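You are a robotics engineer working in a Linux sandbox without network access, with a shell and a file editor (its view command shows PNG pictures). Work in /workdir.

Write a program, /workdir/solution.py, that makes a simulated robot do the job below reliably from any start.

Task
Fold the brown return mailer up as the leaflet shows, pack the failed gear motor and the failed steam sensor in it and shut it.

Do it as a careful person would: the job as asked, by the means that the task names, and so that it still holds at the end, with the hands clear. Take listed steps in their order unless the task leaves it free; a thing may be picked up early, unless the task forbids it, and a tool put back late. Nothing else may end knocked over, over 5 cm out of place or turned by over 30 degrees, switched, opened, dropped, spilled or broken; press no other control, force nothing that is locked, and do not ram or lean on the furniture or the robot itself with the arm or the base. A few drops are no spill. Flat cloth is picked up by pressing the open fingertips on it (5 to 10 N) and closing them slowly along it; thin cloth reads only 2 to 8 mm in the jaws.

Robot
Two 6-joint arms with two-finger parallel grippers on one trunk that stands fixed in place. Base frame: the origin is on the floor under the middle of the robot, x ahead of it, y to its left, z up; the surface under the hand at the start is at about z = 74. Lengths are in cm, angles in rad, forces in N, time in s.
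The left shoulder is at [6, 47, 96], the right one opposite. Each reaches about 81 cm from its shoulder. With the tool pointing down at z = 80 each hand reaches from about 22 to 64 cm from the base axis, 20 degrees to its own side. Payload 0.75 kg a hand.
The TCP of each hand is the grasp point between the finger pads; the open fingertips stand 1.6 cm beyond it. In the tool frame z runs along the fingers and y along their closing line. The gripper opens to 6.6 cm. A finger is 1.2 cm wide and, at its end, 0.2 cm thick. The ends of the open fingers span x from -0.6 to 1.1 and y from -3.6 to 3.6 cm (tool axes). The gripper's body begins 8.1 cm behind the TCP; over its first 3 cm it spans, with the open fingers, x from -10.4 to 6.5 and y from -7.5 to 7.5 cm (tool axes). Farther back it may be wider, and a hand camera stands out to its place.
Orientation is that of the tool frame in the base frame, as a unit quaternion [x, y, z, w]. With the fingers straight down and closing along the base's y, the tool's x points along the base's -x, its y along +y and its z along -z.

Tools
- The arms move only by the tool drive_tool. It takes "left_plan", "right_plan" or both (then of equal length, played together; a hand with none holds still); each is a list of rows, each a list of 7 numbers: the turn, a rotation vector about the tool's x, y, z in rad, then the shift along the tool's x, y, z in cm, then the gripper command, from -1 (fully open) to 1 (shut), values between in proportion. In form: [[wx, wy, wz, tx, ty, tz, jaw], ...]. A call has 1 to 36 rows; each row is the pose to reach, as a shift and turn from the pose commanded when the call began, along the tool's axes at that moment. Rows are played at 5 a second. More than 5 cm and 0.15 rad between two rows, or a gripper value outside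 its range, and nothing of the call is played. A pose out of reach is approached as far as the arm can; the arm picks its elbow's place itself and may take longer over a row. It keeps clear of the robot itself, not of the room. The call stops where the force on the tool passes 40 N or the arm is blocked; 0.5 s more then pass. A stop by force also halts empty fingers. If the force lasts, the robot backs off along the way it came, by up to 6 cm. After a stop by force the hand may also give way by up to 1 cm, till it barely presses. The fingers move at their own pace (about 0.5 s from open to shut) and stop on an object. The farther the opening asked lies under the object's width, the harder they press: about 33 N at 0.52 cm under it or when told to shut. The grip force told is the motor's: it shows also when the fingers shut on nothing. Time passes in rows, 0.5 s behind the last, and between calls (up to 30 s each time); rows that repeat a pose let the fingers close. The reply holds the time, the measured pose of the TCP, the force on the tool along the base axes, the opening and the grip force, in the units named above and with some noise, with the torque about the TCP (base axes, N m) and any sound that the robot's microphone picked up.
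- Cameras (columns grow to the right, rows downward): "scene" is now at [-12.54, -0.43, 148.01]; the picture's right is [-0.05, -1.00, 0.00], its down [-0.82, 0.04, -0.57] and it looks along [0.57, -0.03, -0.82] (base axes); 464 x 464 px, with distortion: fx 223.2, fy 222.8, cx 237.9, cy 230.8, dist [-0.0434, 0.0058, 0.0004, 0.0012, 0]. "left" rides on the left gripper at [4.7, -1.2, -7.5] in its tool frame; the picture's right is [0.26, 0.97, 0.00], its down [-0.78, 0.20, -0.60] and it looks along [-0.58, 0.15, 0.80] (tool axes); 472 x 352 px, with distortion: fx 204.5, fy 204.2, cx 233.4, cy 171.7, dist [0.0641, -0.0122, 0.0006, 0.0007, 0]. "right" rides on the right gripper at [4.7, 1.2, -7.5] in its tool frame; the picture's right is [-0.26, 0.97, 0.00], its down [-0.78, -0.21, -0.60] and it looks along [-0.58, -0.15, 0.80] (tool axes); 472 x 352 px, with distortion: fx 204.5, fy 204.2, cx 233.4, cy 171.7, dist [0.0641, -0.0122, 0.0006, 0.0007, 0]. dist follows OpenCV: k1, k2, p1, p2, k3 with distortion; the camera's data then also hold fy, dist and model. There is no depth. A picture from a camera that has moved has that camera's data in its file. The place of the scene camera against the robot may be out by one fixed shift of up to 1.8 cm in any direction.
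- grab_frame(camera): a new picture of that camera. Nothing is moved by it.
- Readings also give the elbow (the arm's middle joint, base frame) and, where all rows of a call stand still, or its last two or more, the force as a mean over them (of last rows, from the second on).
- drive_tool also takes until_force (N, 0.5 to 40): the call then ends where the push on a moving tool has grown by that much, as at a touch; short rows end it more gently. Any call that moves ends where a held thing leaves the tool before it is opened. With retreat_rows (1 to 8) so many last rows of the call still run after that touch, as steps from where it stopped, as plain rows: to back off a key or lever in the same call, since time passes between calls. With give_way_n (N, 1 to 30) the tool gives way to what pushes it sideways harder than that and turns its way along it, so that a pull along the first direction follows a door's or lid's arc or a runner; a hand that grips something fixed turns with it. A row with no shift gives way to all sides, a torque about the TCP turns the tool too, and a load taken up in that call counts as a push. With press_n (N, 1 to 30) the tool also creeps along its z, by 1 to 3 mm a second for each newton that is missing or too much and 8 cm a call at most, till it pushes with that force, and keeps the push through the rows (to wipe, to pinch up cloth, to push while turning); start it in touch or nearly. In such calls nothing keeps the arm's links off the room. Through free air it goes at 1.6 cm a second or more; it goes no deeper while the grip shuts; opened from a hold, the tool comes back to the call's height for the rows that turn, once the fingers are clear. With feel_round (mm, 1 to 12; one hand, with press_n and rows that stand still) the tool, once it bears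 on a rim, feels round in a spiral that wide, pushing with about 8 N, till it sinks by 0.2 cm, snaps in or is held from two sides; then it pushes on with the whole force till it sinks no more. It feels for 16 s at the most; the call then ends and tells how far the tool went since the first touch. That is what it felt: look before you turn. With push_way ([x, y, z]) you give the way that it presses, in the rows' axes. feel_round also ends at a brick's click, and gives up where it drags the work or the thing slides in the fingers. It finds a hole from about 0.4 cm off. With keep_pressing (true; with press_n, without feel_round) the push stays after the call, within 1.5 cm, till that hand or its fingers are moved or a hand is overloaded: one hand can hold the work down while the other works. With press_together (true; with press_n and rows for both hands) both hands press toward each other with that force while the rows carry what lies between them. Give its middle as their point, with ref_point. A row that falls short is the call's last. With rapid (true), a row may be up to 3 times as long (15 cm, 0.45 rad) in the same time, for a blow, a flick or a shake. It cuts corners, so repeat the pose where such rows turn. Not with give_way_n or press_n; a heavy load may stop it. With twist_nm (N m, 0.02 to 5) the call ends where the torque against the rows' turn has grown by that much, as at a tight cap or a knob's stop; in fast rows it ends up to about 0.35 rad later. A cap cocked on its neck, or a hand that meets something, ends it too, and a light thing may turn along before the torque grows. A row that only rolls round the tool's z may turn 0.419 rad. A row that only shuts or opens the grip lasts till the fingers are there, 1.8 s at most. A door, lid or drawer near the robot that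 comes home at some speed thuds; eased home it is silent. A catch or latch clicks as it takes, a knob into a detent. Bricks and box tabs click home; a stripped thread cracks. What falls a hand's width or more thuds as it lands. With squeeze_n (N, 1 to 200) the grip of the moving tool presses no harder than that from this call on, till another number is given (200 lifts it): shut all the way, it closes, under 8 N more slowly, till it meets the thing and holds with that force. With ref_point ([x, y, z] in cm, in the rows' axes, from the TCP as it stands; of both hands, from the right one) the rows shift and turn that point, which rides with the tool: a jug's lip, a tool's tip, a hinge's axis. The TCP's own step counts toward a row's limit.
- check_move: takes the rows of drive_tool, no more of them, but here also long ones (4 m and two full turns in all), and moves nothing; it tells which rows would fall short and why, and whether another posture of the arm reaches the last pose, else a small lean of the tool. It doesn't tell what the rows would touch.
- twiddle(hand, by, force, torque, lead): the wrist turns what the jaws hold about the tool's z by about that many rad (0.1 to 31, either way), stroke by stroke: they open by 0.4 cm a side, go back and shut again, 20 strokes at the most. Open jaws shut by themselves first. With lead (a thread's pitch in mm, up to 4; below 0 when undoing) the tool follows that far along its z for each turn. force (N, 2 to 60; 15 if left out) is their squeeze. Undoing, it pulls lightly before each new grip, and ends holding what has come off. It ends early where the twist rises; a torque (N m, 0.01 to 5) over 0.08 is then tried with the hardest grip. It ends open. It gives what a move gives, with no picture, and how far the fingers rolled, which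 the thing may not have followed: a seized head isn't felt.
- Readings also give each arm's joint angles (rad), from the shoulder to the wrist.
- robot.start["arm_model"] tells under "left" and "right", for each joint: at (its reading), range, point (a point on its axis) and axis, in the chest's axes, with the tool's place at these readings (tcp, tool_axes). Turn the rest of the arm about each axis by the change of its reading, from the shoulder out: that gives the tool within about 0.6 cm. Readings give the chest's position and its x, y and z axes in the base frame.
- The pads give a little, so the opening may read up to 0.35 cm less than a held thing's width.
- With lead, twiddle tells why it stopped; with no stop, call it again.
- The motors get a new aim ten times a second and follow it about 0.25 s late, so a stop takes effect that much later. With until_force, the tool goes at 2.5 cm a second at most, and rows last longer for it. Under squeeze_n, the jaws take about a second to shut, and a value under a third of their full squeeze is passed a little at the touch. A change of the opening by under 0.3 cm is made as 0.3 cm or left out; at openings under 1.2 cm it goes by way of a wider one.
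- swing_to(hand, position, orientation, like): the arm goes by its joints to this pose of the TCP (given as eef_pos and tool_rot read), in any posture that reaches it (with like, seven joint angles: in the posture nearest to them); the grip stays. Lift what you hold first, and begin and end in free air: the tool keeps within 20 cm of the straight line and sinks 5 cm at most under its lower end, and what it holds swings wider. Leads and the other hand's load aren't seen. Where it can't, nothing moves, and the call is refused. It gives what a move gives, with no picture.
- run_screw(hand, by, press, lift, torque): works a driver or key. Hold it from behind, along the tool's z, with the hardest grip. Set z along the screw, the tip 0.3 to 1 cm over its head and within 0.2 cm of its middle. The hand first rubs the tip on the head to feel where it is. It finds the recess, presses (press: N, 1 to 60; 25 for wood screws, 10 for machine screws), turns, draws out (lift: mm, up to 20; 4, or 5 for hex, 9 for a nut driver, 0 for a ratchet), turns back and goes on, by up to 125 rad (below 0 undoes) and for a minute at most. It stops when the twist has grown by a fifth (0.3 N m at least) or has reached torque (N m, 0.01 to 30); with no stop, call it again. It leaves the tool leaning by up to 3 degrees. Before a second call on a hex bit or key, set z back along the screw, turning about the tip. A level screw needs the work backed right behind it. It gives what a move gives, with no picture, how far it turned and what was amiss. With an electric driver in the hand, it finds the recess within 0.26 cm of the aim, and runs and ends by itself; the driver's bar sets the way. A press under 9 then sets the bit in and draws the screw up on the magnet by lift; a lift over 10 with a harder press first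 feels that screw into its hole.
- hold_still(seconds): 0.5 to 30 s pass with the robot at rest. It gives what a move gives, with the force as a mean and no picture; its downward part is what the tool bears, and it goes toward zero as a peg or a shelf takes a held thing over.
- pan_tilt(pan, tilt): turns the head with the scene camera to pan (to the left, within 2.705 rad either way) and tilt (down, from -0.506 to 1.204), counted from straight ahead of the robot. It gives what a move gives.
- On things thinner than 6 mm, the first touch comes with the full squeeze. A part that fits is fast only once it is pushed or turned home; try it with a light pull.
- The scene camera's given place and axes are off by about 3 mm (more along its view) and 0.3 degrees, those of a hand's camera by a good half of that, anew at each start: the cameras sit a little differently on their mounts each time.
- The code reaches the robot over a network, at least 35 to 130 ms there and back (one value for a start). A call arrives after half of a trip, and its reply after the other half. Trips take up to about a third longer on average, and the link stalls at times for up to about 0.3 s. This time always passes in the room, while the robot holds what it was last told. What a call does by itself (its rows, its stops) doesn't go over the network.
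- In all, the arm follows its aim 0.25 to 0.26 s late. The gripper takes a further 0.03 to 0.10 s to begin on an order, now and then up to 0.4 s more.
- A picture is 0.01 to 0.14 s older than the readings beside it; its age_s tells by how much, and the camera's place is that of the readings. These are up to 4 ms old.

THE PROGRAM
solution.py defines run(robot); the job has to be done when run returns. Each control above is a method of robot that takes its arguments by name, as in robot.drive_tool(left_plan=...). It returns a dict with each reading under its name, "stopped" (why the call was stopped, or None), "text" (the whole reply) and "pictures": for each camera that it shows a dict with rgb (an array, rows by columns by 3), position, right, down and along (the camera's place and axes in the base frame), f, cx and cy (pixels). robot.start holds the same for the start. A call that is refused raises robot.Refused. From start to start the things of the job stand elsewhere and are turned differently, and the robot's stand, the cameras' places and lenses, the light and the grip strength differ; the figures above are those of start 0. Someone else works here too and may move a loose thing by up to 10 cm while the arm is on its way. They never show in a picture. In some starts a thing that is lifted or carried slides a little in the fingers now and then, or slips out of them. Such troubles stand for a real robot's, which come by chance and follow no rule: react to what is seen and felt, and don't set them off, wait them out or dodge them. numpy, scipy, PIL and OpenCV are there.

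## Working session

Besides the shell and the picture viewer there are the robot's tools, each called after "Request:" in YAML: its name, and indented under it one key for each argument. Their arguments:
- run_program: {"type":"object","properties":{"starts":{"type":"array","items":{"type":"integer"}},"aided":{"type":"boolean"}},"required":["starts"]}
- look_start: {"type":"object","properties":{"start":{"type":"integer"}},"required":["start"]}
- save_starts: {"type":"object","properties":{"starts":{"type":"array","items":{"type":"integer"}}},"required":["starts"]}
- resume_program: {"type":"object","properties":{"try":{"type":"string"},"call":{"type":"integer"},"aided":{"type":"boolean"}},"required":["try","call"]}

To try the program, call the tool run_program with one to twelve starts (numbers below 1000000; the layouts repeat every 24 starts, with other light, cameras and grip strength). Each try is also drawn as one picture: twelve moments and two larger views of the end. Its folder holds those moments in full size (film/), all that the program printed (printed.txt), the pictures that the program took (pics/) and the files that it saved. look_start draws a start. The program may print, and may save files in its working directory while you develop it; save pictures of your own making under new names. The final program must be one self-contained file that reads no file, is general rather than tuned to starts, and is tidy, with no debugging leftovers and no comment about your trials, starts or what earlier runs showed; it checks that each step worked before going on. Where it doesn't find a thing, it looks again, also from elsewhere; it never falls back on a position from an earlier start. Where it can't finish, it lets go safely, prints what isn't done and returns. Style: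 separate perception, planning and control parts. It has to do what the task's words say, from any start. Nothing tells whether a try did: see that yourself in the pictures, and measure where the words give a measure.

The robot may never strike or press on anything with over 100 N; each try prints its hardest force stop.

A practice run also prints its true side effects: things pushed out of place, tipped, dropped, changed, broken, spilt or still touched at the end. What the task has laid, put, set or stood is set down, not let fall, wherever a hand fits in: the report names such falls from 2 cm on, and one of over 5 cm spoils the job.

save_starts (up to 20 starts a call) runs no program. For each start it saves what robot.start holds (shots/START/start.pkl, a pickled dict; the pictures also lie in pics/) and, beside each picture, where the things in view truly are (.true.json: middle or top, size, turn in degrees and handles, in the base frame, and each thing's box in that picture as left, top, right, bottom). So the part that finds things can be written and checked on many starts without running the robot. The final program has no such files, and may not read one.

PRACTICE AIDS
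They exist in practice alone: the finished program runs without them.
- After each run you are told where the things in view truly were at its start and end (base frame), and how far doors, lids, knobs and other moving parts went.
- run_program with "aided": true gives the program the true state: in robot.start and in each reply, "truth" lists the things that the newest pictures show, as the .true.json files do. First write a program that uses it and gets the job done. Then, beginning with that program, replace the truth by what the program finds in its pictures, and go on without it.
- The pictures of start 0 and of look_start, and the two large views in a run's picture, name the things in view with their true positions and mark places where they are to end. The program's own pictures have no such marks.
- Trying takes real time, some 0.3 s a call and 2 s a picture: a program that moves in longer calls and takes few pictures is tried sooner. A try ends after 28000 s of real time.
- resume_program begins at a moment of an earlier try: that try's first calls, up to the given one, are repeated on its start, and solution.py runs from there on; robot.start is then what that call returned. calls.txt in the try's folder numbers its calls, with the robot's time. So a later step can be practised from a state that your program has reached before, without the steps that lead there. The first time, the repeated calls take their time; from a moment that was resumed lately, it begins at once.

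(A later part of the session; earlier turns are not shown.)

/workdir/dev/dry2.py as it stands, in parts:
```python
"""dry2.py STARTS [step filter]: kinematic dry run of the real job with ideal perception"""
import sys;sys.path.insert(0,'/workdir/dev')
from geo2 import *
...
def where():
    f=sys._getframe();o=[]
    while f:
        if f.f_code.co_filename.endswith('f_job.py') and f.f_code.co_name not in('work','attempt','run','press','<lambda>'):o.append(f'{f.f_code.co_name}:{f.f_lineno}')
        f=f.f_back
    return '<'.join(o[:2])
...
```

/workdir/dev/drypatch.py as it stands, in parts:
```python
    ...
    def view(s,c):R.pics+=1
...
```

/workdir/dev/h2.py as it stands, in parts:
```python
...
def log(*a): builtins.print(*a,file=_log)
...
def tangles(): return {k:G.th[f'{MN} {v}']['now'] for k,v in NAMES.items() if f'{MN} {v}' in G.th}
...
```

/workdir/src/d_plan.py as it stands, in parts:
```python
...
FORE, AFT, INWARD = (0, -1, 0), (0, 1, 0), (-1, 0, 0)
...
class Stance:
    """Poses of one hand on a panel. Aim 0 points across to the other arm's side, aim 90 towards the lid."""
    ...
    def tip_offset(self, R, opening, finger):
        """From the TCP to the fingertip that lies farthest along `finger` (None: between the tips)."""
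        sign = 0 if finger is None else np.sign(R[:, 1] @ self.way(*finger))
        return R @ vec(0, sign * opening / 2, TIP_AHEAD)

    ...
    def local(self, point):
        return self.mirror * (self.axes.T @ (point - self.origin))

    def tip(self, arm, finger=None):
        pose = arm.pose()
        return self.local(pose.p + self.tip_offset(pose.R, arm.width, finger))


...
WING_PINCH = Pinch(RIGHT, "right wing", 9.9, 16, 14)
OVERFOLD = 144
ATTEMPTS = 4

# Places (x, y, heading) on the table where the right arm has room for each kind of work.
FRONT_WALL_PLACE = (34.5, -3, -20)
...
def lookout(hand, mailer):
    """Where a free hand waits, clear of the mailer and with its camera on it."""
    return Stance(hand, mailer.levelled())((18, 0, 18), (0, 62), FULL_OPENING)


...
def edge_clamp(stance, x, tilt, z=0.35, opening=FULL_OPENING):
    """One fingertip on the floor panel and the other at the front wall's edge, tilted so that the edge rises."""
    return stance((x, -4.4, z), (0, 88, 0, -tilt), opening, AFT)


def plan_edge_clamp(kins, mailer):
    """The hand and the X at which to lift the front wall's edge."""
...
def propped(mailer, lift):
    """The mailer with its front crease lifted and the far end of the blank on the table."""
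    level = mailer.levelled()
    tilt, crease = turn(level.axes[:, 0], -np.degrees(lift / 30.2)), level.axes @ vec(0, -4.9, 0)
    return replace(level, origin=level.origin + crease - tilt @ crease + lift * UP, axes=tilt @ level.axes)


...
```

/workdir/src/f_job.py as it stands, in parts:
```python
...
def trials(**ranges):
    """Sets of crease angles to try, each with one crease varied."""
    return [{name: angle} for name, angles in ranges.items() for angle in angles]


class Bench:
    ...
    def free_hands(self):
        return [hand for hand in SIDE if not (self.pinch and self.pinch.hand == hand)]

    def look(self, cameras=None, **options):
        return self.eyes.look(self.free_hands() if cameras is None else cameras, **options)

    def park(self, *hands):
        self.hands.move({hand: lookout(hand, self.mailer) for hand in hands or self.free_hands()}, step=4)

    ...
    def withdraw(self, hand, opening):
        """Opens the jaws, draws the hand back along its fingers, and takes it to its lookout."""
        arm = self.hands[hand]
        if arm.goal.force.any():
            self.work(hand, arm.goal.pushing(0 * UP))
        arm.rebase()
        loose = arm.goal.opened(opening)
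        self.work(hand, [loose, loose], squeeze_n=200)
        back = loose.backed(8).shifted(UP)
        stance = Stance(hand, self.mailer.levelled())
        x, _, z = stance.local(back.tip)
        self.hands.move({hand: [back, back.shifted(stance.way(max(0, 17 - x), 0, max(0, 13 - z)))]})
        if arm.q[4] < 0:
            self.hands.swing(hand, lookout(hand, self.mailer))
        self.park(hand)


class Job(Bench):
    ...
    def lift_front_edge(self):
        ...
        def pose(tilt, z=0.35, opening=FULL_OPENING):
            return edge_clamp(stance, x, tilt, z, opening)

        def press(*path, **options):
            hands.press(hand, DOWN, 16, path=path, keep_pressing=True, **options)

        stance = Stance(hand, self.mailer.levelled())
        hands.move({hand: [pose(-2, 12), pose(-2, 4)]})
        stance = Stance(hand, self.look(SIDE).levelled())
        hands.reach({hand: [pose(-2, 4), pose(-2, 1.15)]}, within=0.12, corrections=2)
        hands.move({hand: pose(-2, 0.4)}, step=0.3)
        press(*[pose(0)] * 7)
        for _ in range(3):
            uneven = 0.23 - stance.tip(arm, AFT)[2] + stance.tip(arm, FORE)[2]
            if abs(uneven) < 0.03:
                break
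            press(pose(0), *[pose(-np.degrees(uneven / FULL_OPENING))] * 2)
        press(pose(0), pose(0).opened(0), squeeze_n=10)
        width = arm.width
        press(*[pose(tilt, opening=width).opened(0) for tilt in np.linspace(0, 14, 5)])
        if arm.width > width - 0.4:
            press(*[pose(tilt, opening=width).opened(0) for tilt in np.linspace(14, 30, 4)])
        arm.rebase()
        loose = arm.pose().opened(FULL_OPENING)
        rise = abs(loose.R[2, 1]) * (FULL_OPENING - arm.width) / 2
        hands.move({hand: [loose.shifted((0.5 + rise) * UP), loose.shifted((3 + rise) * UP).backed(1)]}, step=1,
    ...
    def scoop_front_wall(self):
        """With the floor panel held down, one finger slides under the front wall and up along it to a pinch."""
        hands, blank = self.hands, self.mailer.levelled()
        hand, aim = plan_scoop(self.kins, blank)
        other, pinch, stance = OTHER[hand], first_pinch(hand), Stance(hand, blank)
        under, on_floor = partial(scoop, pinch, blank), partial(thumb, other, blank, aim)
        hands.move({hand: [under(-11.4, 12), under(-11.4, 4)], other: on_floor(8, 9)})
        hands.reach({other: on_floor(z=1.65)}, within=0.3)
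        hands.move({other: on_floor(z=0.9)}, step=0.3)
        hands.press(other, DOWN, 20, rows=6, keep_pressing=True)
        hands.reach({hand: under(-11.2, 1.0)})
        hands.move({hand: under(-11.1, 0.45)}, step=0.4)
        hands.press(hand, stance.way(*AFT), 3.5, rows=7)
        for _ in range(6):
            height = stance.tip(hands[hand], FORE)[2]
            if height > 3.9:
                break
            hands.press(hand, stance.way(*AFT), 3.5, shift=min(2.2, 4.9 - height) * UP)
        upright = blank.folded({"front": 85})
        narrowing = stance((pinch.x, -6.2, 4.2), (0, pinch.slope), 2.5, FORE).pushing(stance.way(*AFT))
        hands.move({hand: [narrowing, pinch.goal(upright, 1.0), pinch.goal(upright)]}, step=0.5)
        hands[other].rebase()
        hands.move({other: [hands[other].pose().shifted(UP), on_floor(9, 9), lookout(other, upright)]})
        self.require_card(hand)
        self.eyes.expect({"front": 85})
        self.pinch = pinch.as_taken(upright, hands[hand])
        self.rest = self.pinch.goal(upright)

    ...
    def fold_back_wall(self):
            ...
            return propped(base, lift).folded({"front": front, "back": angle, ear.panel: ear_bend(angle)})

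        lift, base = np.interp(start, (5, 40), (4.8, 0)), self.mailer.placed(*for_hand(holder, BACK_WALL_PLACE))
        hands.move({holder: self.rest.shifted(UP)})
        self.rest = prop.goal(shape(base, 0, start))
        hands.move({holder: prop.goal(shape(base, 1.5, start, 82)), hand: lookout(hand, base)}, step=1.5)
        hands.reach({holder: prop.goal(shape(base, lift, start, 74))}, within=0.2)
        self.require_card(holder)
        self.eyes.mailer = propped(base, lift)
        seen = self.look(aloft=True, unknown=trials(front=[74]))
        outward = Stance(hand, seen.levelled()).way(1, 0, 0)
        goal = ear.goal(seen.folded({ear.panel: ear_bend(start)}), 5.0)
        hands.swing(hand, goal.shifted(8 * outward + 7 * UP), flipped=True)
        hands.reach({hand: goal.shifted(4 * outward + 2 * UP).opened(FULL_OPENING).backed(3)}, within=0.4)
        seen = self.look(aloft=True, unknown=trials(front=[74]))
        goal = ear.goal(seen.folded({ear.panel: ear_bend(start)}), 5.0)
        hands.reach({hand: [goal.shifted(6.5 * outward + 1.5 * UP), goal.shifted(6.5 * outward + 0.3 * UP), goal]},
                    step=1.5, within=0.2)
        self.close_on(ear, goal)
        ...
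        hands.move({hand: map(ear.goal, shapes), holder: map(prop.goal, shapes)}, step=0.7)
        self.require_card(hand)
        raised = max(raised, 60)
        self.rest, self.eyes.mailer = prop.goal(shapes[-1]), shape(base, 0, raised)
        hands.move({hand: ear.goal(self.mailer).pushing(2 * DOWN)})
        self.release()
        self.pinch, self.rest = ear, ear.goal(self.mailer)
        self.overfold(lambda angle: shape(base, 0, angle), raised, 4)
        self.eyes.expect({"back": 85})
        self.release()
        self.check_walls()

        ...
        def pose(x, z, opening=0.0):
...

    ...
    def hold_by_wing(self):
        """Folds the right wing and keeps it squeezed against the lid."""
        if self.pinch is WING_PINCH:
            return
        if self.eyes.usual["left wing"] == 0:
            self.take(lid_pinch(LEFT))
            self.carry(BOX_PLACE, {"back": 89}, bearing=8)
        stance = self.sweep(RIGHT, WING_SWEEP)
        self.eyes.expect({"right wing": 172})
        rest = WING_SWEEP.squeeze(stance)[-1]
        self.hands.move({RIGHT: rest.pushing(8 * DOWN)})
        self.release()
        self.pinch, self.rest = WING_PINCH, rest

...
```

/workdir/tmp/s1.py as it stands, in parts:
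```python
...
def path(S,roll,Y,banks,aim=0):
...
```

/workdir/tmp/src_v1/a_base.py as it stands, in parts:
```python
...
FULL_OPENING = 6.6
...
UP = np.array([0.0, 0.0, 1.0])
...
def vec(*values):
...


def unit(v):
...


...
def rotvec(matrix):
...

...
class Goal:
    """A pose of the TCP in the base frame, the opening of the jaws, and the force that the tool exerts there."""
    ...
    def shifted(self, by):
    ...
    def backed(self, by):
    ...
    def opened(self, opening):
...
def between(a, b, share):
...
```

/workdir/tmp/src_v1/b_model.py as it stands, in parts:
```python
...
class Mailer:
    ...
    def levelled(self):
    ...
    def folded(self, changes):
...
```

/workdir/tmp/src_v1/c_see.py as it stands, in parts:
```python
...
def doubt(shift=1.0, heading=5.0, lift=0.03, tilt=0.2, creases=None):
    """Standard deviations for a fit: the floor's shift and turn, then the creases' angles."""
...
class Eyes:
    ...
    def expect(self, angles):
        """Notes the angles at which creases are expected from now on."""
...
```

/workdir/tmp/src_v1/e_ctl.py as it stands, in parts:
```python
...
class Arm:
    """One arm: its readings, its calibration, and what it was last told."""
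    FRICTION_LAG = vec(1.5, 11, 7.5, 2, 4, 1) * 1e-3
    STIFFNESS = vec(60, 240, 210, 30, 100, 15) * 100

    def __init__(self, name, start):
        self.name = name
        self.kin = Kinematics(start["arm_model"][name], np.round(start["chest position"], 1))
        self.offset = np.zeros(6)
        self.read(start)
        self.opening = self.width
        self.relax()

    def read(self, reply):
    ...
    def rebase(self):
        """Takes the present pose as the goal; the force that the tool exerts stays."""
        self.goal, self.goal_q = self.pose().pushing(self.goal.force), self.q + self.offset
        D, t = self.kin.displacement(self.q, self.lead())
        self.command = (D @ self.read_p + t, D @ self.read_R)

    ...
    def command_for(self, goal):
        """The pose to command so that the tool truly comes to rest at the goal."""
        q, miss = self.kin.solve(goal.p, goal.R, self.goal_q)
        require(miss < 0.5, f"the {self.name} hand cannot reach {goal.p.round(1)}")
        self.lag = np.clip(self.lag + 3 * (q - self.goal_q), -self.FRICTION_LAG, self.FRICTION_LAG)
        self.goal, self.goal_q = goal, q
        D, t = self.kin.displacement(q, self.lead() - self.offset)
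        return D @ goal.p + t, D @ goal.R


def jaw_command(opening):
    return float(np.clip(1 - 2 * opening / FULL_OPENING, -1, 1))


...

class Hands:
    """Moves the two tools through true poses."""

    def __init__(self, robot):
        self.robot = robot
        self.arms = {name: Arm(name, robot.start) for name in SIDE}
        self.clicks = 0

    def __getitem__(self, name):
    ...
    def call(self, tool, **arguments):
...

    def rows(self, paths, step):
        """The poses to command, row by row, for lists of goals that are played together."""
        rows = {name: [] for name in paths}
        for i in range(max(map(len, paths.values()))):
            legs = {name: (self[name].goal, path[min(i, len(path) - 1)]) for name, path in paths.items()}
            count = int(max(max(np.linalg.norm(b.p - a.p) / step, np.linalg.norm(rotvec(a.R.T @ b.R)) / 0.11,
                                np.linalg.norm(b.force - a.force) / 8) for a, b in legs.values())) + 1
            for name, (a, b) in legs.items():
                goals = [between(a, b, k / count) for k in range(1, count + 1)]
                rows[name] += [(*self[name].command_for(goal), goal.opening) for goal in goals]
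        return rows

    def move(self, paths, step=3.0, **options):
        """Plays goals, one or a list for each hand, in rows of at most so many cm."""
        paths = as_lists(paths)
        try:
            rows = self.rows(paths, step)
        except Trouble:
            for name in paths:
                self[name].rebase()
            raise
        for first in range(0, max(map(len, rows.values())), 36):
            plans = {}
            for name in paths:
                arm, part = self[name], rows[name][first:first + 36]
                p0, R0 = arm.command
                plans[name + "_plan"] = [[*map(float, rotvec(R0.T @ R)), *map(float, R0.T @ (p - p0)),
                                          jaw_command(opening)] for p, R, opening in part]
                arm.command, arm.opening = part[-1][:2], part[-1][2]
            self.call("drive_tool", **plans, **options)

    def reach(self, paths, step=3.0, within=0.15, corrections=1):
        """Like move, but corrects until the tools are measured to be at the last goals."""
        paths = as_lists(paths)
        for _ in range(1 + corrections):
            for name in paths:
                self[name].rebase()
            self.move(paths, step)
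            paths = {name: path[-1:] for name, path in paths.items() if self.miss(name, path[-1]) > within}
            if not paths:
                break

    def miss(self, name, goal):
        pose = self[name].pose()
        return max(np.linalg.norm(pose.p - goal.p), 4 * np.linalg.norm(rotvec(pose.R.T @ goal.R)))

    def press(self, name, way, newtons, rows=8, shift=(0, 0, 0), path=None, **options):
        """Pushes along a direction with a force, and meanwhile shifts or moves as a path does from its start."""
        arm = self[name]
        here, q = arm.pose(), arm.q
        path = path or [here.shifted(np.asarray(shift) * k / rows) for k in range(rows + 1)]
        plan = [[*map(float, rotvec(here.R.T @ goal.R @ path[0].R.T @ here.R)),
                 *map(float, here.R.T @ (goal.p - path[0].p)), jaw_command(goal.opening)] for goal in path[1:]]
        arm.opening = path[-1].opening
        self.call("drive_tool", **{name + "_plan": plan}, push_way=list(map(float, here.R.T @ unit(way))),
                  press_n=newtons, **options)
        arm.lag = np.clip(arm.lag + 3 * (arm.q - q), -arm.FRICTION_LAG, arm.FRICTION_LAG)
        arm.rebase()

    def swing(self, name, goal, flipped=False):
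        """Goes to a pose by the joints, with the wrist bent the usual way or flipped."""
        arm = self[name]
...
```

View /workdir/tmp/a.png

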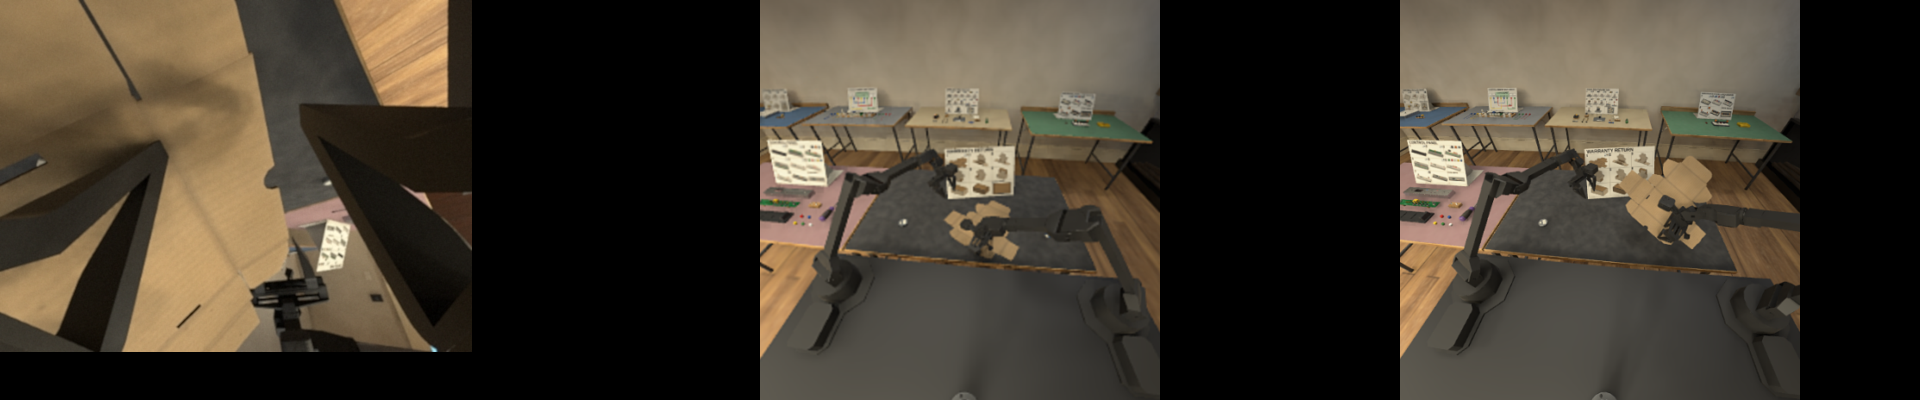

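```bash
cd /workdir; cat > dev/ed.py <<'X'
import os;os.chdir('/workdir')
A,B,C,P,E,J=['src/'+f for f in('a_base.py','b_model.py','c_see.py','d_plan.py','e_ctl.py','f_job.py')]
def sub(f,a,b,n=1):
    s=open(f).read();assert s.count(a)>=1,(f,a);assert n==0 or s.count(a)==n,(f,a,s.count(a));open(f,'w').write(s.replace(a,b))
def cut(f,a,b,new):
    s=open(f).read();assert s.count(a)==1,(a,s.count(a));i=s.index(a);j=s.index(b,i) if b else len(s);open(f,'w').write(s[:i]+new+s[j:])
X
sed -n 112,117p runs/075_start23/calls.txt; python - <<'X'
import sys;sys.path.insert(0,'/workdir/dev')
from ed import *
sub(E,"self.command = (D @ self.read_p + t, D @ self.read_R)","self.command = Goal(D @ self.read_p + t, D @ self.read_R, self.opening)")
sub(E,"        return D @ goal.p + t, D @ goal.R\n","        return Goal(D @ goal.p + t, D @ goal.R, goal.opening)\n")
cut(E,'def jaw_command','class Hands','''def as_row(start, pose):
    jaws = np.clip(1 - 2 * pose.opening / FULL_OPENING, -1, 1)
    return [float(value) for value in (*rotvec(start.R.T @ pose.R), *start.R.T @ (pose.p - start.p), jaws)]


def as_lists(paths):
    return {name: [path] if isinstance(path, Goal) else list(path) for name, path in paths.items()}


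def subdivided(starts, paths, length, angle):
    """Paths that are played together, with poses put in so that no step exceeds so many cm or rad."""
    fine = {name: [starts[name]] for name in paths}
    for i in range(max(map(len, paths.values()))):
        legs = {name: (fine[name][-1], path[min(i, len(path) - 1)]) for name, path in paths.items()}
        count = int(max(max(np.linalg.norm(b.p - a.p) / length, np.linalg.norm(rotvec(a.R.T @ b.R)) / angle,
                            np.linalg.norm(b.force - a.force) / 8) for a, b in legs.values())) + 1
        for name, (a, b) in legs.items():
            fine[name] += [between(a, b, k / count) for k in range(1, count + 1)]
    return {name: path[1:] for name, path in fine.items()}


''')
cut(E,'    def rows(self','    def reach(','''    def move(self, paths, step=3.0, **options):
        """Plays goals, one or a list for each hand, in rows of at most so many cm."""
        arms = {name: self[name] for name in paths}
        goals = subdivided({name: arm.goal for name, arm in arms.items()}, as_lists(paths), step, 0.11)
        try:
            commands = {name: list(map(arm.command_for, goals[name])) for name, arm in arms.items()}
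        except Trouble:
            for arm in arms.values():
                arm.rebase()
            raise
        rows = subdivided({name: arm.command for name, arm in arms.items()}, commands, 4.9, 0.147)
        for first in range(0, max(map(len, rows.values())), 36):
            plans = {}
            for name, arm in arms.items():
                part = rows[name][first:first + 36]
                plans[name + "_plan"] = [as_row(arm.command, pose) for pose in part]
                arm.command, arm.opening = part[-1], part[-1].opening
            self.call("drive_tool", **plans, **options)

''')
cut(E,'        plan = [[*map(float, rotvec(here','        arm.opening = path[-1]','''        plan = [as_row(here, Goal(here.p + goal.p - path[0].p, goal.R @ path[0].R.T @ here.R, goal.opening))
                for goal in path[1:]]
''')
sub(E,'''        arm.lag = np.clip(arm.lag + 3 * (arm.q - q), -arm.FRICTION_LAG, arm.FRICTION_LAG)
        arm.rebase()
''','''        arm.lag = np.clip(arm.lag + 3 * (arm.q - q), -arm.FRICTION_LAG, arm.FRICTION_LAG)
        arm.rebase()
        if options.get("keep_pressing"):
            arm.command = arm.command.shifted(unit(way) * newtons / arm.NEWTONS_PER_CM)
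''')
sub(E,'''    STIFFNESS = vec(60, 240, 210, 30, 100, 15) * 100
''','''    STIFFNESS = vec(60, 240, 210, 30, 100, 15) * 100
    NEWTONS_PER_CM = 12
''')
sub(E,'''    def miss(self''','''    def descend(self, name, goal, heights):
        """Comes down to a goal by way of these heights above it, and corrects at each without turning back."""
        for height in (*heights, 0):
            self.reach({name: goal.shifted(height * UP)}, corrections=0)

    def miss(self''')
sub(J,"self.hands.move({hand: lookout(hand, self.mailer) for hand in hands or self.free_hands()}, step=4)","self.hands.reach({hand: lookout(hand, self.mailer) for hand in hands or self.free_hands()}, 4, corrections=0)")
cut(J,'        hands.reach({hand: [pose(-2, 4), pose(-2, 1.15)]}','        press(*[pose(0)] * 7)','''        for _ in range(3):
            hands.descend(hand, pose(-2, 0.55), (1.8, 0.8))
            if np.linalg.norm(stance.tip(arm, AFT)[1:] - (EDGE_CLAMP_Y, 0.5)) < 0.2:
                break
            hands.move({hand: pose(-2, 4)})
''')
cut(J,'        press(pose(0), pose(0).opened(0), squeeze_n=10)','        self.park(hand)\n\n    def scoop_front','''        press(pose(0), *[pose(0).opened(EDGE_CLAMP_OPENING)] * 3, squeeze_n=10)
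        press(*[pose(tilt, opening=arm.width).opened(EDGE_CLAMP_OPENING) for tilt in np.linspace(0, 34, 11)])
        hands.move({hand: arm.goal.shifted(0.3 * UP)})
        loose = arm.goal.opened(FULL_OPENING)
        hands.move({hand: [loose.shifted(0.5 * UP), loose.shifted(3 * UP).backed(1)]}, step=1, squeeze_n=200)
''')
sub(P,'(x, -4.4, z), (0, 88','(x, EDGE_CLAMP_Y, z), (0, 88')
sub(P,'OVERFOLD = 144\n','''OVERFOLD = 144
EDGE_CLAMP_Y = -4.38
EDGE_CLAMP_OPENING = 6.0  # any narrower, and the inner fingertip could get caught in the crease
''')
sub(J,'''        hands[other].rebase()
        hands.move({other: [hands[other].pose().shifted(UP)''','''        hands.move({other: [hands[other].pose().shifted(UP)''')
sub(J,'''        self.eyes.mailer = propped(base, lift)
        seen = self.look(aloft=True, unknown=trials(front=[74]))''','''        self.eyes.mailer = propped(base, lift)
        self.eyes.expect({"front": 74})
        seen = self.look(aloft=True)''')
sub(J,'self.look(aloft=True, unknown=trials(front=[74]))','self.look(aloft=True)')
sub(J,'self.eyes.expect({"back": 85})','self.eyes.expect({"front": 85, "back": 85})')
X
dev/stub "stop=11,attempts=2"; python dev/dry2.py 2 xx
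```

```text
112 150.3 s grab_frame
113 152.6 s drive_tool
114 153.4 s drive_tool
115 159.2 s drive_tool
116 161.9 s drive_tool
117 163.2 s drive_tool
time 468.60000000000014 calls 253 pics 99
```

Request:
run_program:
  starts: [2,17]
  aided: true

```text
start 2: the program ran to its end; ended at 117 s after 116 calls; force stops 0; side effects: none; picture: runs/076_start2/film.png
truly, at the start (base frame, cm): brown return mailer middle [39.8, -1.9, 74.1], turned -121.0 degrees; failed gear motor middle [48.8, 31.7, 74.9], turned 27.0 degrees; brown return mailer inside top [40.2, -2.1, 74.3], turned -121.0 degrees; failed steam sensor middle [36.8, -23.9, 74.9], turned -167.0 degrees; brown return mailer right inner wall middle [30.7, -17.0, 74.1], turned to -0.0 degrees (shut 90.0, open 0.0); brown return mailer right wall top middle [32.3, -14.3, 74.1], turned to -0.0 degrees (shut 90.0, open 0.0); brown return mailer right back ear middle [41.2, -14.5, 74.1], turned to 0.0 degrees (shut 90.0, open 0.0); brown return mailer right outer wall middle [34.0, -11.5, 74.1], turned to -0.0 degrees (shut 90.0, open 0.0); brown return mailer right lid wing middle [48.2, -17.9, 74.1], turned to 0.0 degrees (shut 90.0, open 0.0); brown return mailer right front ear middle [28.1, -6.6, 74.1], turned to -0.0 degrees (shut 90.0, open 0.0); brown return mailer back wall middle [46.5, -5.9, 74.1], turned to -0.0 degrees (shut 90.0, open 0.0); brown return mailer lid middle [53.1, -9.9, 74.1], turned to -0.0 degrees (shut 90.0, open 0.0); brown return mailer front wall middle [33.2, 2.1, 74.1], turned to 0.0 degrees (shut 90.0, open 0.0); brown return mailer left front ear middle [38.5, 10.7, 74.1], turned to -0.0 degrees (shut 90.0, open 0.0); brown return mailer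 tuck flap middle [59.3, -13.6, 74.1], turned to -0.0 degrees (shut 90.0, open 0.0); brown return mailer left back ear middle [51.6, 2.8, 74.1], turned to 0.0 degrees (shut 90.0, open 0.0)
truly, at the end (base frame, cm): brown return mailer middle [40.1, -1.6, 74.2], turned -122.0 degrees; failed gear motor middle [42.5, 39.2, 74.9], turned 27.0 degrees; brown return mailer inside top [40.4, -1.9, 74.3], turned -122.0 degrees; failed steam sensor middle [42.0, -39.1, 74.9], turned 125.0 degrees; brown return mailer left inner wall middle [49.5, 13.3, 74.2], turned to -0.0 degrees (shut 90.0, open 0.0); brown return mailer right inner wall middle [30.7, -16.6, 74.2], turned to -0.0 degrees (shut 90.0, open 0.0); brown return mailer left wall top middle [47.8, 10.6, 74.2], turned to -0.0 degrees (shut 90.0, open 0.0); brown return mailer right wall top middle [32.4, -13.9, 74.2], turned to -0.0 degrees (shut 90.0, open 0.0); brown return mailer left outer wall middle [46.1, 7.9, 74.2], turned to 0.5 degrees (shut 90.0, open 0.0); brown return mailer right outer wall middle [34.1, -11.2, 74.2], turned to 0.1 degrees (shut 90.0, open 0.0); brown return mailer left front ear middle [39.0, 11.0, 74.2], turned to 0.0 degrees (shut 90.0, open 0.0); brown return mailer left back ear middle [52.0, 2.8, 74.2], turned to 0.0 degrees (shut 90.0, open 0.0); brown return mailer right back ear middle [41.2, -14.3, 74.2], turned to 0.0 degrees (shut 90.0, open 0.0); brown return mailer right front ear middle [28.2, -6.1, 74.2], turned to 0.1 degrees (shut 90.0, open 0.0); brown return mailer left lid wing middle [58.1, -2.0, 74.2], turned to 0.0 degrees (shut 90.0, open 0.0); brown return mailer right lid wing middle [48.2, -17.8, 74.2], turned to 0.0 degrees (shut 90.0, open 0.0)
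truly, parts that move: brown return mailer right inner wall turns from 90 (shut) to 0 (open) degrees: -0 at the start, -0 to -0 on the way, -0 at the end; brown return mailer right wall top turns from 90 (shut) to 0 (open) degrees: -0 at the start, -0 to -0 on the way, -0 at the end; brown return mailer right back ear turns from 90 (shut) to 0 (open) degrees: 0 at the start, 0 to 0 on the way, 0 at the end; brown return mailer right outer wall turns from 90 (shut) to 0 (open) degrees: -0 at the start, -0 to 0.1 on the way, 0.1 at the end; brown return mailer right lid wing turns from 90 (shut) to 0 (open) degrees: 0 at the start, 0 to 0 on the way, 0 at the end; brown return mailer right front ear turns from 90 (shut) to 0 (open) degrees: -0 at the start, -0 to 0.1 on the way, 0.1 at the end; brown return mailer back wall turns from 90 (shut) to 0 (open) degrees: -0 at the start, -0 to -0 on the way, -0 at the end; brown return mailer lid turns from 90 (shut) to 0 (open) degrees: -0 at the start, -0 to -0 on the way, 0 at the end
Could not fold the front wall up: the front wall's edge did not come up.
Could not fold the front wall up: the front wall's edge did not come up.
Not done from fold the front wall up

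start 17: the program ran to its end; ended at 406 s after 292 calls; force stops 0; side effects: wr box lid is still touched; picture: runs/076_start17/film.png
truly, at the start (base frame, cm): brown return mailer middle [33.5, 5.2, 74.1], turned -128.0 degrees; failed gear motor middle [42.6, 32.7, 74.9], turned 84.0 degrees; brown return mailer inside top [33.8, 5.0, 74.3], turned -128.0 degrees; failed steam sensor middle [39.1, -26.2, 74.9], turned -169.0 degrees; brown return mailer left inner wall middle [44.3, 19.1, 74.1], turned to -0.0 degrees (shut 90.0, open 0.0); brown return mailer left wall top middle [42.4, 16.6, 74.1], turned to -0.0 degrees (shut 90.0, open 0.0); brown return mailer left front ear middle [33.6, 17.9, 74.1], turned to -0.0 degrees (shut 90.0, open 0.0); brown return mailer left outer wall middle [40.4, 14.1, 74.1], turned to -0.0 degrees (shut 90.0, open 0.0); brown return mailer left back ear middle [45.7, 8.5, 74.1], turned to 0.0 degrees (shut 90.0, open 0.0); brown return mailer right wall top middle [24.6, -6.2, 74.1], turned to -0.0 degrees (shut 90.0, open 0.0); brown return mailer right inner wall middle [22.6, -8.7, 74.1], turned to -0.0 degrees (shut 90.0, open 0.0); brown return mailer right outer wall middle [26.6, -3.7, 74.1], turned to -0.0 degrees (shut 90.0, open 0.0); brown return mailer right back ear middle [33.3, -7.5, 74.1], turned to 0.0 degrees (shut 90.0, open 0.0); brown return mailer front wall middle [27.3, 10.0, 74.1], turned to 0.0 degrees (shut 90.0, open 0.0); brown return mailer right lid wing middle [39.9, -11.6, 74.1], turned to 0.0 degrees (shut 90.0, open 0.0); brown return mailer right front ear middle [21.2, 1.9, 74.1], turned to -0.0 degrees (shut 90.0, open 0.0)
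truly, at the end (base frame, cm): brown return mailer middle [36.0, 1.0, 74.2], turned -91.0 degrees; failed gear motor middle [42.8, 39.4, 74.9], turned 84.0 degrees; brown return mailer inside top [36.4, 1.0, 74.3], turned -91.0 degrees; failed steam sensor middle [43.4, -38.4, 74.9], turned 127.0 degrees; brown return mailer right lid wing middle [41.0, -8.4, 84.7], turned to 1.1 degrees (shut 90.0, open 0.0); brown return mailer right back ear middle [38.6, -7.0, 76.9], turned to 89.4 degrees (shut 90.0, open 0.0); brown return mailer right wall top middle [35.8, -7.0, 80.0], turned to 82.8 degrees (shut 90.0, open 0.0); brown return mailer right inner wall middle [35.8, -6.6, 77.2], turned to 96.4 degrees (shut 90.0, open 0.0); brown return mailer right outer wall middle [35.8, -7.3, 77.1], turned to 89.5 degrees (shut 90.0, open 0.0); brown return mailer lid middle [41.3, 0.9, 84.7], turned to -3.8 degrees (shut 90.0, open 0.0); brown return mailer back wall middle [40.9, 0.9, 77.1], turned to 89.7 degrees (shut 90.0, open 0.0); brown return mailer right front ear middle [33.0, -6.9, 76.9], turned to 89.4 degrees (shut 90.0, open 0.0); brown return mailer tuck flap middle [41.8, 0.9, 91.9], turned to -0.3 degrees (shut 90.0, open 0.0); brown return mailer front wall middle [31.1, 1.1, 77.0], turned to 89.3 degrees (shut 90.0, open 0.0); brown return mailer left lid wing middle [41.5, 10.2, 84.7], turned to 0.4 degrees (shut 90.0, open 0.0); brown return mailer left back ear middle [39.0, 9.0, 76.9], turned to 89.4 degrees (shut 90.0, open 0.0)
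truly, parts that move: brown return mailer left inner wall turns from 90 (shut) to 0 (open) degrees: -0 at the start, -0 to 109.3 on the way, 98.3 at the end; brown return mailer left wall top turns from 90 (shut) to 0 (open) degrees: -0 at the start, -0 to 99.4 on the way, 80.9 at the end; brown return mailer left front ear turns from 90 (shut) to 0 (open) degrees: -0 at the start, -17.8 to 172 on the way, 89.4 at the end; brown return mailer left outer wall turns from 90 (shut) to 0 (open) degrees: -0 at the start, -0 to 90.4 on the way, 89.6 at the end; brown return mailer left back ear turns from 90 (shut) to 0 (open) degrees: 0 at the start, -10.1 to 172 on the way, 89.4 at the end; brown return mailer right wall top turns from 90 (shut) to 0 (open) degrees: -0 at the start, -0 to 95.7 on the way, 82.8 at the end; brown return mailer right inner wall turns from 90 (shut) to 0 (open) degrees: -0 at the start, -0 to 111 on the way, 96.4 at the end; brown return mailer right outer wall turns from 90 (shut) to 0 (open) degrees: -0 at the start, -0 to 90.5 on the way, 89.5 at the end
ALL DONE (resume call 291) t=406
```

```bash
cd /workdir; dev/lg 076 'lift_front|##|===|!!' 
```

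```text
--- /workdir/runs/076_start17
=== 0 find the mailer (resume call 0) t=0
=== 1 move the gear motor out of the way (resume call 25) t=23
=== 2 move the steam sensor out of the way (resume call 41) t=42
=== 3 fold the front wall up (resume call 62) t=68
[66] 71s move lift_front_edge:137<fold_front_wall:203 | l [3. -7.5 3.7] e[0.1 0.2 -0.2] F[-1 1 2] w6.46 |
[69] LOOK lift_front_edge:138<fold_front_wall:203 lr 0.5s ag[0.71, 0.71, 0.26] d[0.03 0.02 0.09] -0.4  
[70] 73s reach lift_front_edge:140<fold_front_wall:203 | l [2.9 -7.6 2.3] e[0. 0.1 0. ] F[-1 1 2] w6.46 |
[71] 74s reach lift_front_edge:140<fold_front_wall:203 | l [2.8 -7.7 1.2] e[-0.1 -0.1 0. ] F[-2 2 3] w6.46 |
[72] 75s reach lift_front_edge:140<fold_front_wall:203 | l [2.9 -7.6 0.4] e[0. 0. 0.] F[1 -5 3] w6.46 |
[73] 76s press lift_front_edge:144<fold_front_wall:203 | l [2.9 -7.4 0.4] e[-0. 0. 0.] F[3 -13 15] w6.39 |
[74] 78s press lift_front_edge:149<fold_front_wall:203 | l [2.9 -7.4 0.4] e[-0. 0. 0.] F[4 -16 20] w6.39 |
[75] 78s press lift_front_edge:149<fold_front_wall:203 | l [2.9 -7.4 0.4] e[-0. 0. 0.] F[4 -13 17] w6.39 |
[76] 80s press lift_front_edge:150<fold_front_wall:203 | l [2.9 -7.4 0.4] e[-0. 0. 0.] F[4 -13 18] w6.36 |
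[77] 83s press lift_front_edge:151<fold_front_wall:203 | l [3. -6.8 2.2] e[-0. 0. 0.] F[3 -12 22] w6.12 | box[33.5, 5.1, 74.1] -38 t0 F=38
[78] 84s move lift_front_edge:152<fold_front_wall:203 | l [3.1 -7.1 2.4] e[0.1 -0.3 -0.1] F[0 1 -3] w5.98 | box[33.5, 5.1, 74.2] -38 t0 F=14
[79] 86s move lift_front_edge:154<fold_front_wall:203 | l [3.2 -6.7 5.8] e[0.2 -0.3 -0.6] F[0 2 -5] w6.6 |
[80] 88s reach park:35<lift_front_edge:155 | l [18.5 -0.3 18.1] e[0.3 -0.4 0.1] F[-1 1 -4] w6.6 |
=== 4 fold the back wall up (resume call 106) t=144
=== 5 fold the left front ear in (resume call 136) t=198
=== 6 fold the right front ear in (resume call 155) t=224
=== 7 fold the left back ear in (resume call 176) t=252
=== 8 fold the right back ear in (resume call 200) t=283
=== 9 roll the right side wall in (resume call 218) t=308
  !! 237 roll_side_wall:334 ['stopped in row 3 (right hand): the held thing left the tool; the commanded pose is now the measured one']
  !! 240 roll_side_wall:334 ['stopped in row 2 (right hand): the held thing left the tool; the commanded pose is now the measured one']
  !! 245 seat_tab:314<roll_side_wall:335 ['heard: click']
=== 10 roll the left side wall in (resume call 251) t=352
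  !! 280 roll_side_wall:334 ['stopped in row 2 (left hand): the held thing left the tool; the commanded pose is now the measured one']
  !! 285 seat_tab:314<roll_side_wall:335 ['heard: click']
## ALL DONE (resume call 291) t=406
--- /workdir/runs/076_start2
=== 0 find the mailer (resume call 0) t=0
=== 1 move the gear motor out of the way (resume call 25) t=22
=== 2 move the steam sensor out of the way (resume call 41) t=40
=== 3 fold the front wall up (resume call 61) t=65
[65] 69s move lift_front_edge:137<fold_front_wall:203 | r [5.5 -7.8 4.1] e[-0. -0.1 0.2] F[-2 0 2] w6.59 |
[68] LOOK lift_front_edge:138<fold_front_wall:203 lr 0.1s ag[0.91] d[-0.04  0.01  0.06] -0.0  
[69] 70s reach lift_front_edge:140<fold_front_wall:203 | r [5.5 -7.7 2.2] e[-0. 0. -0.1] F[-1 0 4] w6.59 |
[70] 70s reach lift_front_edge:140<fold_front_wall:203 | r [5.8 -7.7 1. ] e[0.3 0. -0.2] F[5 0 2] w6.59 |
[71] 71s reach lift_front_edge:140<fold_front_wall:203 | r [5.2 -7.7 0.7] e[-0.3 -0. 0.3] F[8 0 2] w6.59 |
[72] 72s move lift_front_edge:143<fold_front_wall:203 | r [5.3 -7.8 3.7] e[-0.2 -0.1 -0.1] F[-1 1 -4] w6.59 |
[73] 73s reach lift_front_edge:140<fold_front_wall:203 | r [5.5 -7.6 2.5] e[0. 0.1 0.3] F[0 0 2] w6.59 |
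[74] 74s reach lift_front_edge:140<fold_front_wall:203 | r [5.4 -7.6 1.3] e[-0.1 0.1 0. ] F[7 1 2] w6.59 |
[75] 75s reach lift_front_edge:140<fold_front_wall:203 | r [5.4 -7.7 0.5] e[-0.1 0. 0.1] F[5 1 3] w6.59 |
[76] 76s press lift_front_edge:144<fold_front_wall:203 | r [5.3 -7.7 -0.1] e[0. 0. 0.] F[12 0 20] w6.59 |
[77] 78s press lift_front_edge:150<fold_front_wall:203 | r [5.2 -7.6 -0.1] e[0. 0. 0.] F[12 1 16] w6.3 |
[78] 80s press lift_front_edge:151<fold_front_wall:203 | r [5.2 -6.9 1.6] e[0. 0. 0.] F[16 0 20] w5.82 | box[40.0, -1.8, 74.1] -32 t0
[79] 81s move lift_front_edge:152<fold_front_wall:203 | r [5.6 -7.1 1.7] e[0.3 -0.2 -0.2] F[-9 1 -4] w6.05 |
[80] 83s move lift_front_edge:154<fold_front_wall:203 | r [5.7 -6.9 5.5] e[0.4 -0.6 -0.3] F[-1 0 -4] w6.59 |
[81] 85s reach park:35<lift_front_edge:155 | r [18.4 0.3 18.4] e[0.2 0.1 0.4] F[-6 2 0] w6.59 |
## Could not fold the front wall up: the front wall's edge did not come up.
[94] 96s move lift_front_edge:137<fold_front_wall:203 | r [5.7 -7.4 3.4] e[0.1 0.3 -0.5] F[-1 0 2] w6.59 |
[97] LOOK lift_front_edge:138<fold_front_wall:203 lr 0.1s ag[0.91] d[-0.09 -0.01  0.06] 0.1  
[98] 97s reach lift_front_edge:140<fold_front_wall:203 | r [5.5 -7.7 2.3] e[-0. 0. 0.1] F[-1 1 2] w6.59 |
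[99] 98s reach lift_front_edge:140<fold_front_wall:203 | r [5.6 -7.7 1.2] e[0. 0. -0.1] F[-1 0 2] w6.59 |
[100] 99s reach lift_front_edge:140<fold_front_wall:203 | r [5.5 -7.8 0.5] e[-0. -0. 0.1] F[7 1 1] w6.59 |
[101] 100s press lift_front_edge:144<fold_front_wall:203 | r [5.4 -7.7 -0.1] e[0. 0. 0.] F[14 0 19] w6.59 |
[102] 102s press lift_front_edge:150<fold_front_wall:203 | r [5.4 -7.6 -0.1] e[0. 0. 0.] F[10 0 17] w6.3 |
[103] 104s press lift_front_edge:151<fold_front_wall:203 | r [5.1 -6.9 1.6] e[0. 0. 0.] F[18 0 22] w5.79 | box[40.1, -1.7, 74.1] -32 t0
[104] 105s move lift_front_edge:152<fold_front_wall:203 | r [5.4 -7.1 1.8] e[0.2 -0.2 -0.1] F[-9 2 -5] w6.02 | box[40.1, -1.6, 74.2] -32 t0
[105] 107s move lift_front_edge:154<fold_front_wall:203 | r [5.6 -6.8 5.5] e[0.3 -0.4 -0.2] F[-1 0 -5] w6.59 |
[106] 109s reach park:35<lift_front_edge:155 | r [18.4 0. 18.5] e[0.1 0. 0.5] F[-6 2 0] w6.59 |
## Could not fold the front wall up: the front wall's edge did not come up.
## Not done from fold the front wall up
```

```bash
cd /workdir; cat > dev/x.py <<'X'
from h2 import *
def truepose(job,hand,B,tag=''):
    v=job.eyes.view(hand);F=tangles().get('front',0)
    m,ag,left=c_see.fit([v],B.folded({'front':F}),doubt(0.7,3,0.7,3,dict(dict.fromkeys(CREASES,0.1),front=2)),job.eyes.errors,reaches=(1,0.7,0.5,0.4,0.3))
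    A=job.hands[hand];g=A.pose();R=B.axes@m.axes.T;t=replace(g,p=B.origin+R@(g.p-m.origin),R=R@g.R)
    S=Stance(hand,B);T=lambda g,f:S.local(g.p+S.tip_offset(g.R,A.width,f))[1:]
    log(f'   TP {tag} ag{ag:.2f} sd{left[2]:.2f},{np.degrees(left[3:5])} read in{T(g,AFT)} out{T(g,FORE)} | seen in{T(t,AFT)} out{T(t,FORE)} w{A.width} F={F}')
def lift(job,variants=((0.23,10,10,16),(0.23,10,5,16),(0.33,10,5,16),(0.40,12,5,16))):
  hands=job.hands
  for step,sq,sq2,N in variants:
    B=job.look().levelled();hand,x=plan_edge_clamp(job.kins,B);arm=hands[hand];stance=Stance(hand,B);log('--- variant',step,sq,sq2,N)
    pose=lambda tilt,z=0.35,opening=FULL_OPENING:edge_clamp(stance,x,tilt,z,opening)
    press=lambda *path,**o:hands.press(hand,DOWN,N,path=path,keep_pressing=True,**o)
    hands.reach({hand:[pose(-2,12),pose(-2,4)]},corrections=0);truepose(job,hand,B,'above')
    hands.descend(hand,pose(-2,0.55),(1.8,0.8));truepose(job,hand,B,'hover')
    press(*[pose(0)]*7);truepose(job,hand,B,'press')
    for _ in range(3):
        uneven=step-stance.tip(arm,AFT)[2]+stance.tip(arm,FORE)[2]
        if abs(uneven)<0.03:break
        press(pose(0),*[pose(-np.degrees(uneven/FULL_OPENING))]*2)
    truepose(job,hand,B,'even')
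    press(pose(0),*[pose(0).opened(6.0)]*3,squeeze_n=sq);truepose(job,hand,B,'squeezed')
    for a,b in((0,4),(4,10),(10,18),(18,26),(26,34)):
        press(*[pose(t,opening=arm.width).opened(6.0) for t in np.linspace(a,b,4)],squeeze_n=sq2);truepose(job,hand,B,f'tilt{b}')
        if b>=10 and tangles()['front']<3:break
    hands.move({hand:arm.goal.shifted(0.3*UP)});loose=arm.goal.opened(FULL_OPENING)
    hands.move({hand:[loose.shifted(0.5*UP),loose.shifted(3*UP).backed(1)]},step=1,squeeze_n=200);job.park(hand)
    if tangles()['front']>4:break
X
cat > dev/xs <<'X'
#!/bin/bash
# xs RUN STEP THEN
cat > /workdir/solution.py <<Y
import sys; sys.path.insert(0,'/workdir/dev')
import h2,x
def run(robot): h2.run(robot,resume=('$1',$2),stop=$2,then=$3)
Y
grep "=== $2 " /workdir/runs/$1/log.txt
X
chmod +x dev/xs; dev/xs 076_start2 3 x.lift
```

```text
=== 3 fold the front wall up (resume call 61) t=65
```

Request:
resume_program:
  try: "076_start2"
  call: 61
  aided: true

```text
start 2: the program ran to its end; ended at 90 s after 29 calls; force stops 0; side effects: none; picture: runs/077_start2/film.png
truly, at the start (base frame, cm): brown return mailer middle [39.8, -1.9, 74.1], turned -121.0 degrees; failed gear motor middle [48.8, 31.7, 74.9], turned 27.0 degrees; brown return mailer inside top [40.2, -2.1, 74.3], turned -121.0 degrees; failed steam sensor middle [36.8, -23.9, 74.9], turned -167.0 degrees; brown return mailer right inner wall middle [30.7, -17.0, 74.1], turned to -0.0 degrees (shut 90.0, open 0.0); brown return mailer right wall top middle [32.3, -14.3, 74.1], turned to -0.0 degrees (shut 90.0, open 0.0); brown return mailer right back ear middle [41.2, -14.5, 74.1], turned to 0.0 degrees (shut 90.0, open 0.0); brown return mailer right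 outer wall middle [34.0, -11.5, 74.1], turned to -0.0 degrees (shut 90.0, open 0.0); brown return mailer right lid wing middle [48.2, -17.9, 74.1], turned to 0.0 degrees (shut 90.0, open 0.0); brown return mailer right front ear middle [28.1, -6.6, 74.1], turned to -0.0 degrees (shut 90.0, open 0.0); brown return mailer back wall middle [46.5, -5.9, 74.1], turned to -0.0 degrees (shut 90.0, open 0.0); brown return mailer lid middle [53.1, -9.9, 74.1], turned to -0.0 degrees (shut 90.0, open 0.0); brown return mailer front wall middle [33.2, 2.1, 74.1], turned to 0.0 degrees (shut 90.0, open 0.0); brown return mailer left front ear middle [38.5, 10.7, 74.1], turned to -0.0 degrees (shut 90.0, open 0.0); brown return mailer tuck flap middle [59.3, -13.6, 74.1], turned to -0.0 degrees (shut 90.0, open 0.0); brown return mailer left back ear middle [51.6, 2.8, 74.1], turned to 0.0 degrees (shut 90.0, open 0.0)
truly, at the end (base frame, cm): brown return mailer middle [39.9, -1.8, 74.2], turned -121.0 degrees; failed gear motor middle [42.5, 39.2, 74.9], turned 27.0 degrees; brown return mailer inside top [40.3, -2.1, 74.3], turned -121.0 degrees; failed steam sensor middle [42.0, -39.1, 74.9], turned 125.0 degrees; brown return mailer left inner wall middle [49.1, 13.2, 74.2], turned to -0.0 degrees (shut 90.0, open 0.0); brown return mailer left wall top middle [47.5, 10.5, 74.2], turned to -0.0 degrees (shut 90.0, open 0.0); brown return mailer right inner wall middle [30.7, -16.9, 74.2], turned to -0.0 degrees (shut 90.0, open 0.0); brown return mailer left outer wall middle [45.8, 7.8, 74.2], turned to 0.0 degrees (shut 90.0, open 0.0); brown return mailer right wall top middle [32.4, -14.2, 74.2], turned to -0.0 degrees (shut 90.0, open 0.0); brown return mailer left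 front ear middle [38.7, 10.8, 74.5], turned to -0.0 degrees (shut 90.0, open 0.0); brown return mailer right outer wall middle [34.1, -11.4, 74.2], turned to 0.1 degrees (shut 90.0, open 0.0); brown return mailer left back ear middle [51.7, 2.8, 74.2], turned to 0.0 degrees (shut 90.0, open 0.0); brown return mailer right front ear middle [28.1, -6.5, 74.5], turned to 0.1 degrees (shut 90.0, open 0.0); brown return mailer right back ear middle [41.2, -14.5, 74.2], turned to 0.0 degrees (shut 90.0, open 0.0); brown return mailer left lid wing middle [58.0, -2.0, 74.2], turned to -0.0 degrees (shut 90.0, open 0.0); brown return mailer right lid wing middle [48.3, -17.8, 74.2], turned to 0.0 degrees (shut 90.0, open 0.0)
truly, parts that move: brown return mailer right inner wall turns from 90 (shut) to 0 (open) degrees: -0 at the start, -0 to -0 on the way, -0 at the end; brown return mailer right wall top turns from 90 (shut) to 0 (open) degrees: -0 at the start, -0 to -0 on the way, -0 at the end; brown return mailer right back ear turns from 90 (shut) to 0 (open) degrees: 0 at the start, 0 to 0 on the way, 0 at the end; brown return mailer right outer wall turns from 90 (shut) to 0 (open) degrees: -0 at the start, -0 to 0.1 on the way, 0.1 at the end; brown return mailer right lid wing turns from 90 (shut) to 0 (open) degrees: 0 at the start, 0 to 0 on the way, 0 at the end; brown return mailer right front ear turns from 90 (shut) to 0 (open) degrees: -0 at the start, -0 to 0.1 on the way, 0.1 at the end; brown return mailer back wall turns from 90 (shut) to 0 (open) degrees: -0 at the start, -0 to -0 on the way, 0 at the end; brown return mailer lid turns from 90 (shut) to 0 (open) degrees: -0 at the start, -0 to -0 on the way, -0 at the end
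ALL DONE (resume call 62) t=66
```

```bash
cd /workdir; dev/lg 077 'TP|---|##|Error'
```

```text
--- /workdir/runs/077_start2
## ALL DONE (resume call 62) t=66
--- variant 0.23 10 10 16
   TP above ag0.85 sd0.22,[0.76 0.6 ] read in[-4.39  4.04] out[-10.97   3.78] | seen in[-4.3   4.26] out[-10.88   3.98] w6.59 F=0.0
   TP hover ag0.84 sd0.20,[0.68 0.56] read in[-4.31  0.58] out[-10.89   0.36] | seen in[-4.19  0.83] out[-10.78   0.61] w6.59 F=0.0
   TP press ag0.83 sd0.20,[0.67 0.55] read in[-4.3 -0. ] out[-10.88  -0.25] | seen in[-4.21  0.27] out[-10.79   0.  ] w6.59 F=0.1
   TP even ag0.83 sd0.20,[0.61 0.54] read in[-4.3 -0. ] out[-10.88  -0.25] | seen in[-4.2   0.27] out[-10.79   0.  ] w6.59 F=0.1
   TP squeezed ag0.84 sd0.20,[0.61 0.54] read in[-4.28 -0.01] out[-10.68  -0.24] | seen in[-4.17  0.29] out[-10.56   0.05] w6.4 F=0.2
   TP tilt4 ag0.84 sd0.20,[0.68 0.55] read in[-4.3 -0. ] out[-10.67   0.15] | seen in[-4.18  0.27] out[-10.56   0.42] w6.38 F=4.1
   TP tilt10 ag0.84 sd0.21,[0.72 0.56] read in[-4.3   0.03] out[-10.62   0.84] | seen in[-4.16  0.31] out[-10.48   1.11] w6.37 F=10.6
   TP tilt18 ag0.84 sd0.19,[0.71 0.55] read in[-4.31  0.07] out[-10.39   1.71] | seen in[-4.2   0.28] out[-10.28   1.93] w6.3 F=19.6
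   TP tilt26 ag0.79 sd0.20,[0.78 0.72] read in[-4.3   0.07] out[-10.03   2.52] | seen in[-4.22  0.23] out[-9.95  2.7 ] w6.24 F=27.7
   TP tilt34 ag0.68 sd0.38,[1.27 1.1 ] read in[-4.28  0.13] out[-9.26  3.13] | seen in[-4.22  0.27] out[-9.19  3.29] w5.82 F=8.0
```

```bash
cd /workdir; sed -i 's/(18,26),(26,34))/(18,26),(26,34),(34,40),(40,46))/' dev/x.py; dev/xs 076_start2 3 "lambda j:x.lift(j,[(0.23,10,4,16)])"
```

```text
=== 3 fold the front wall up (resume call 61) t=65
```

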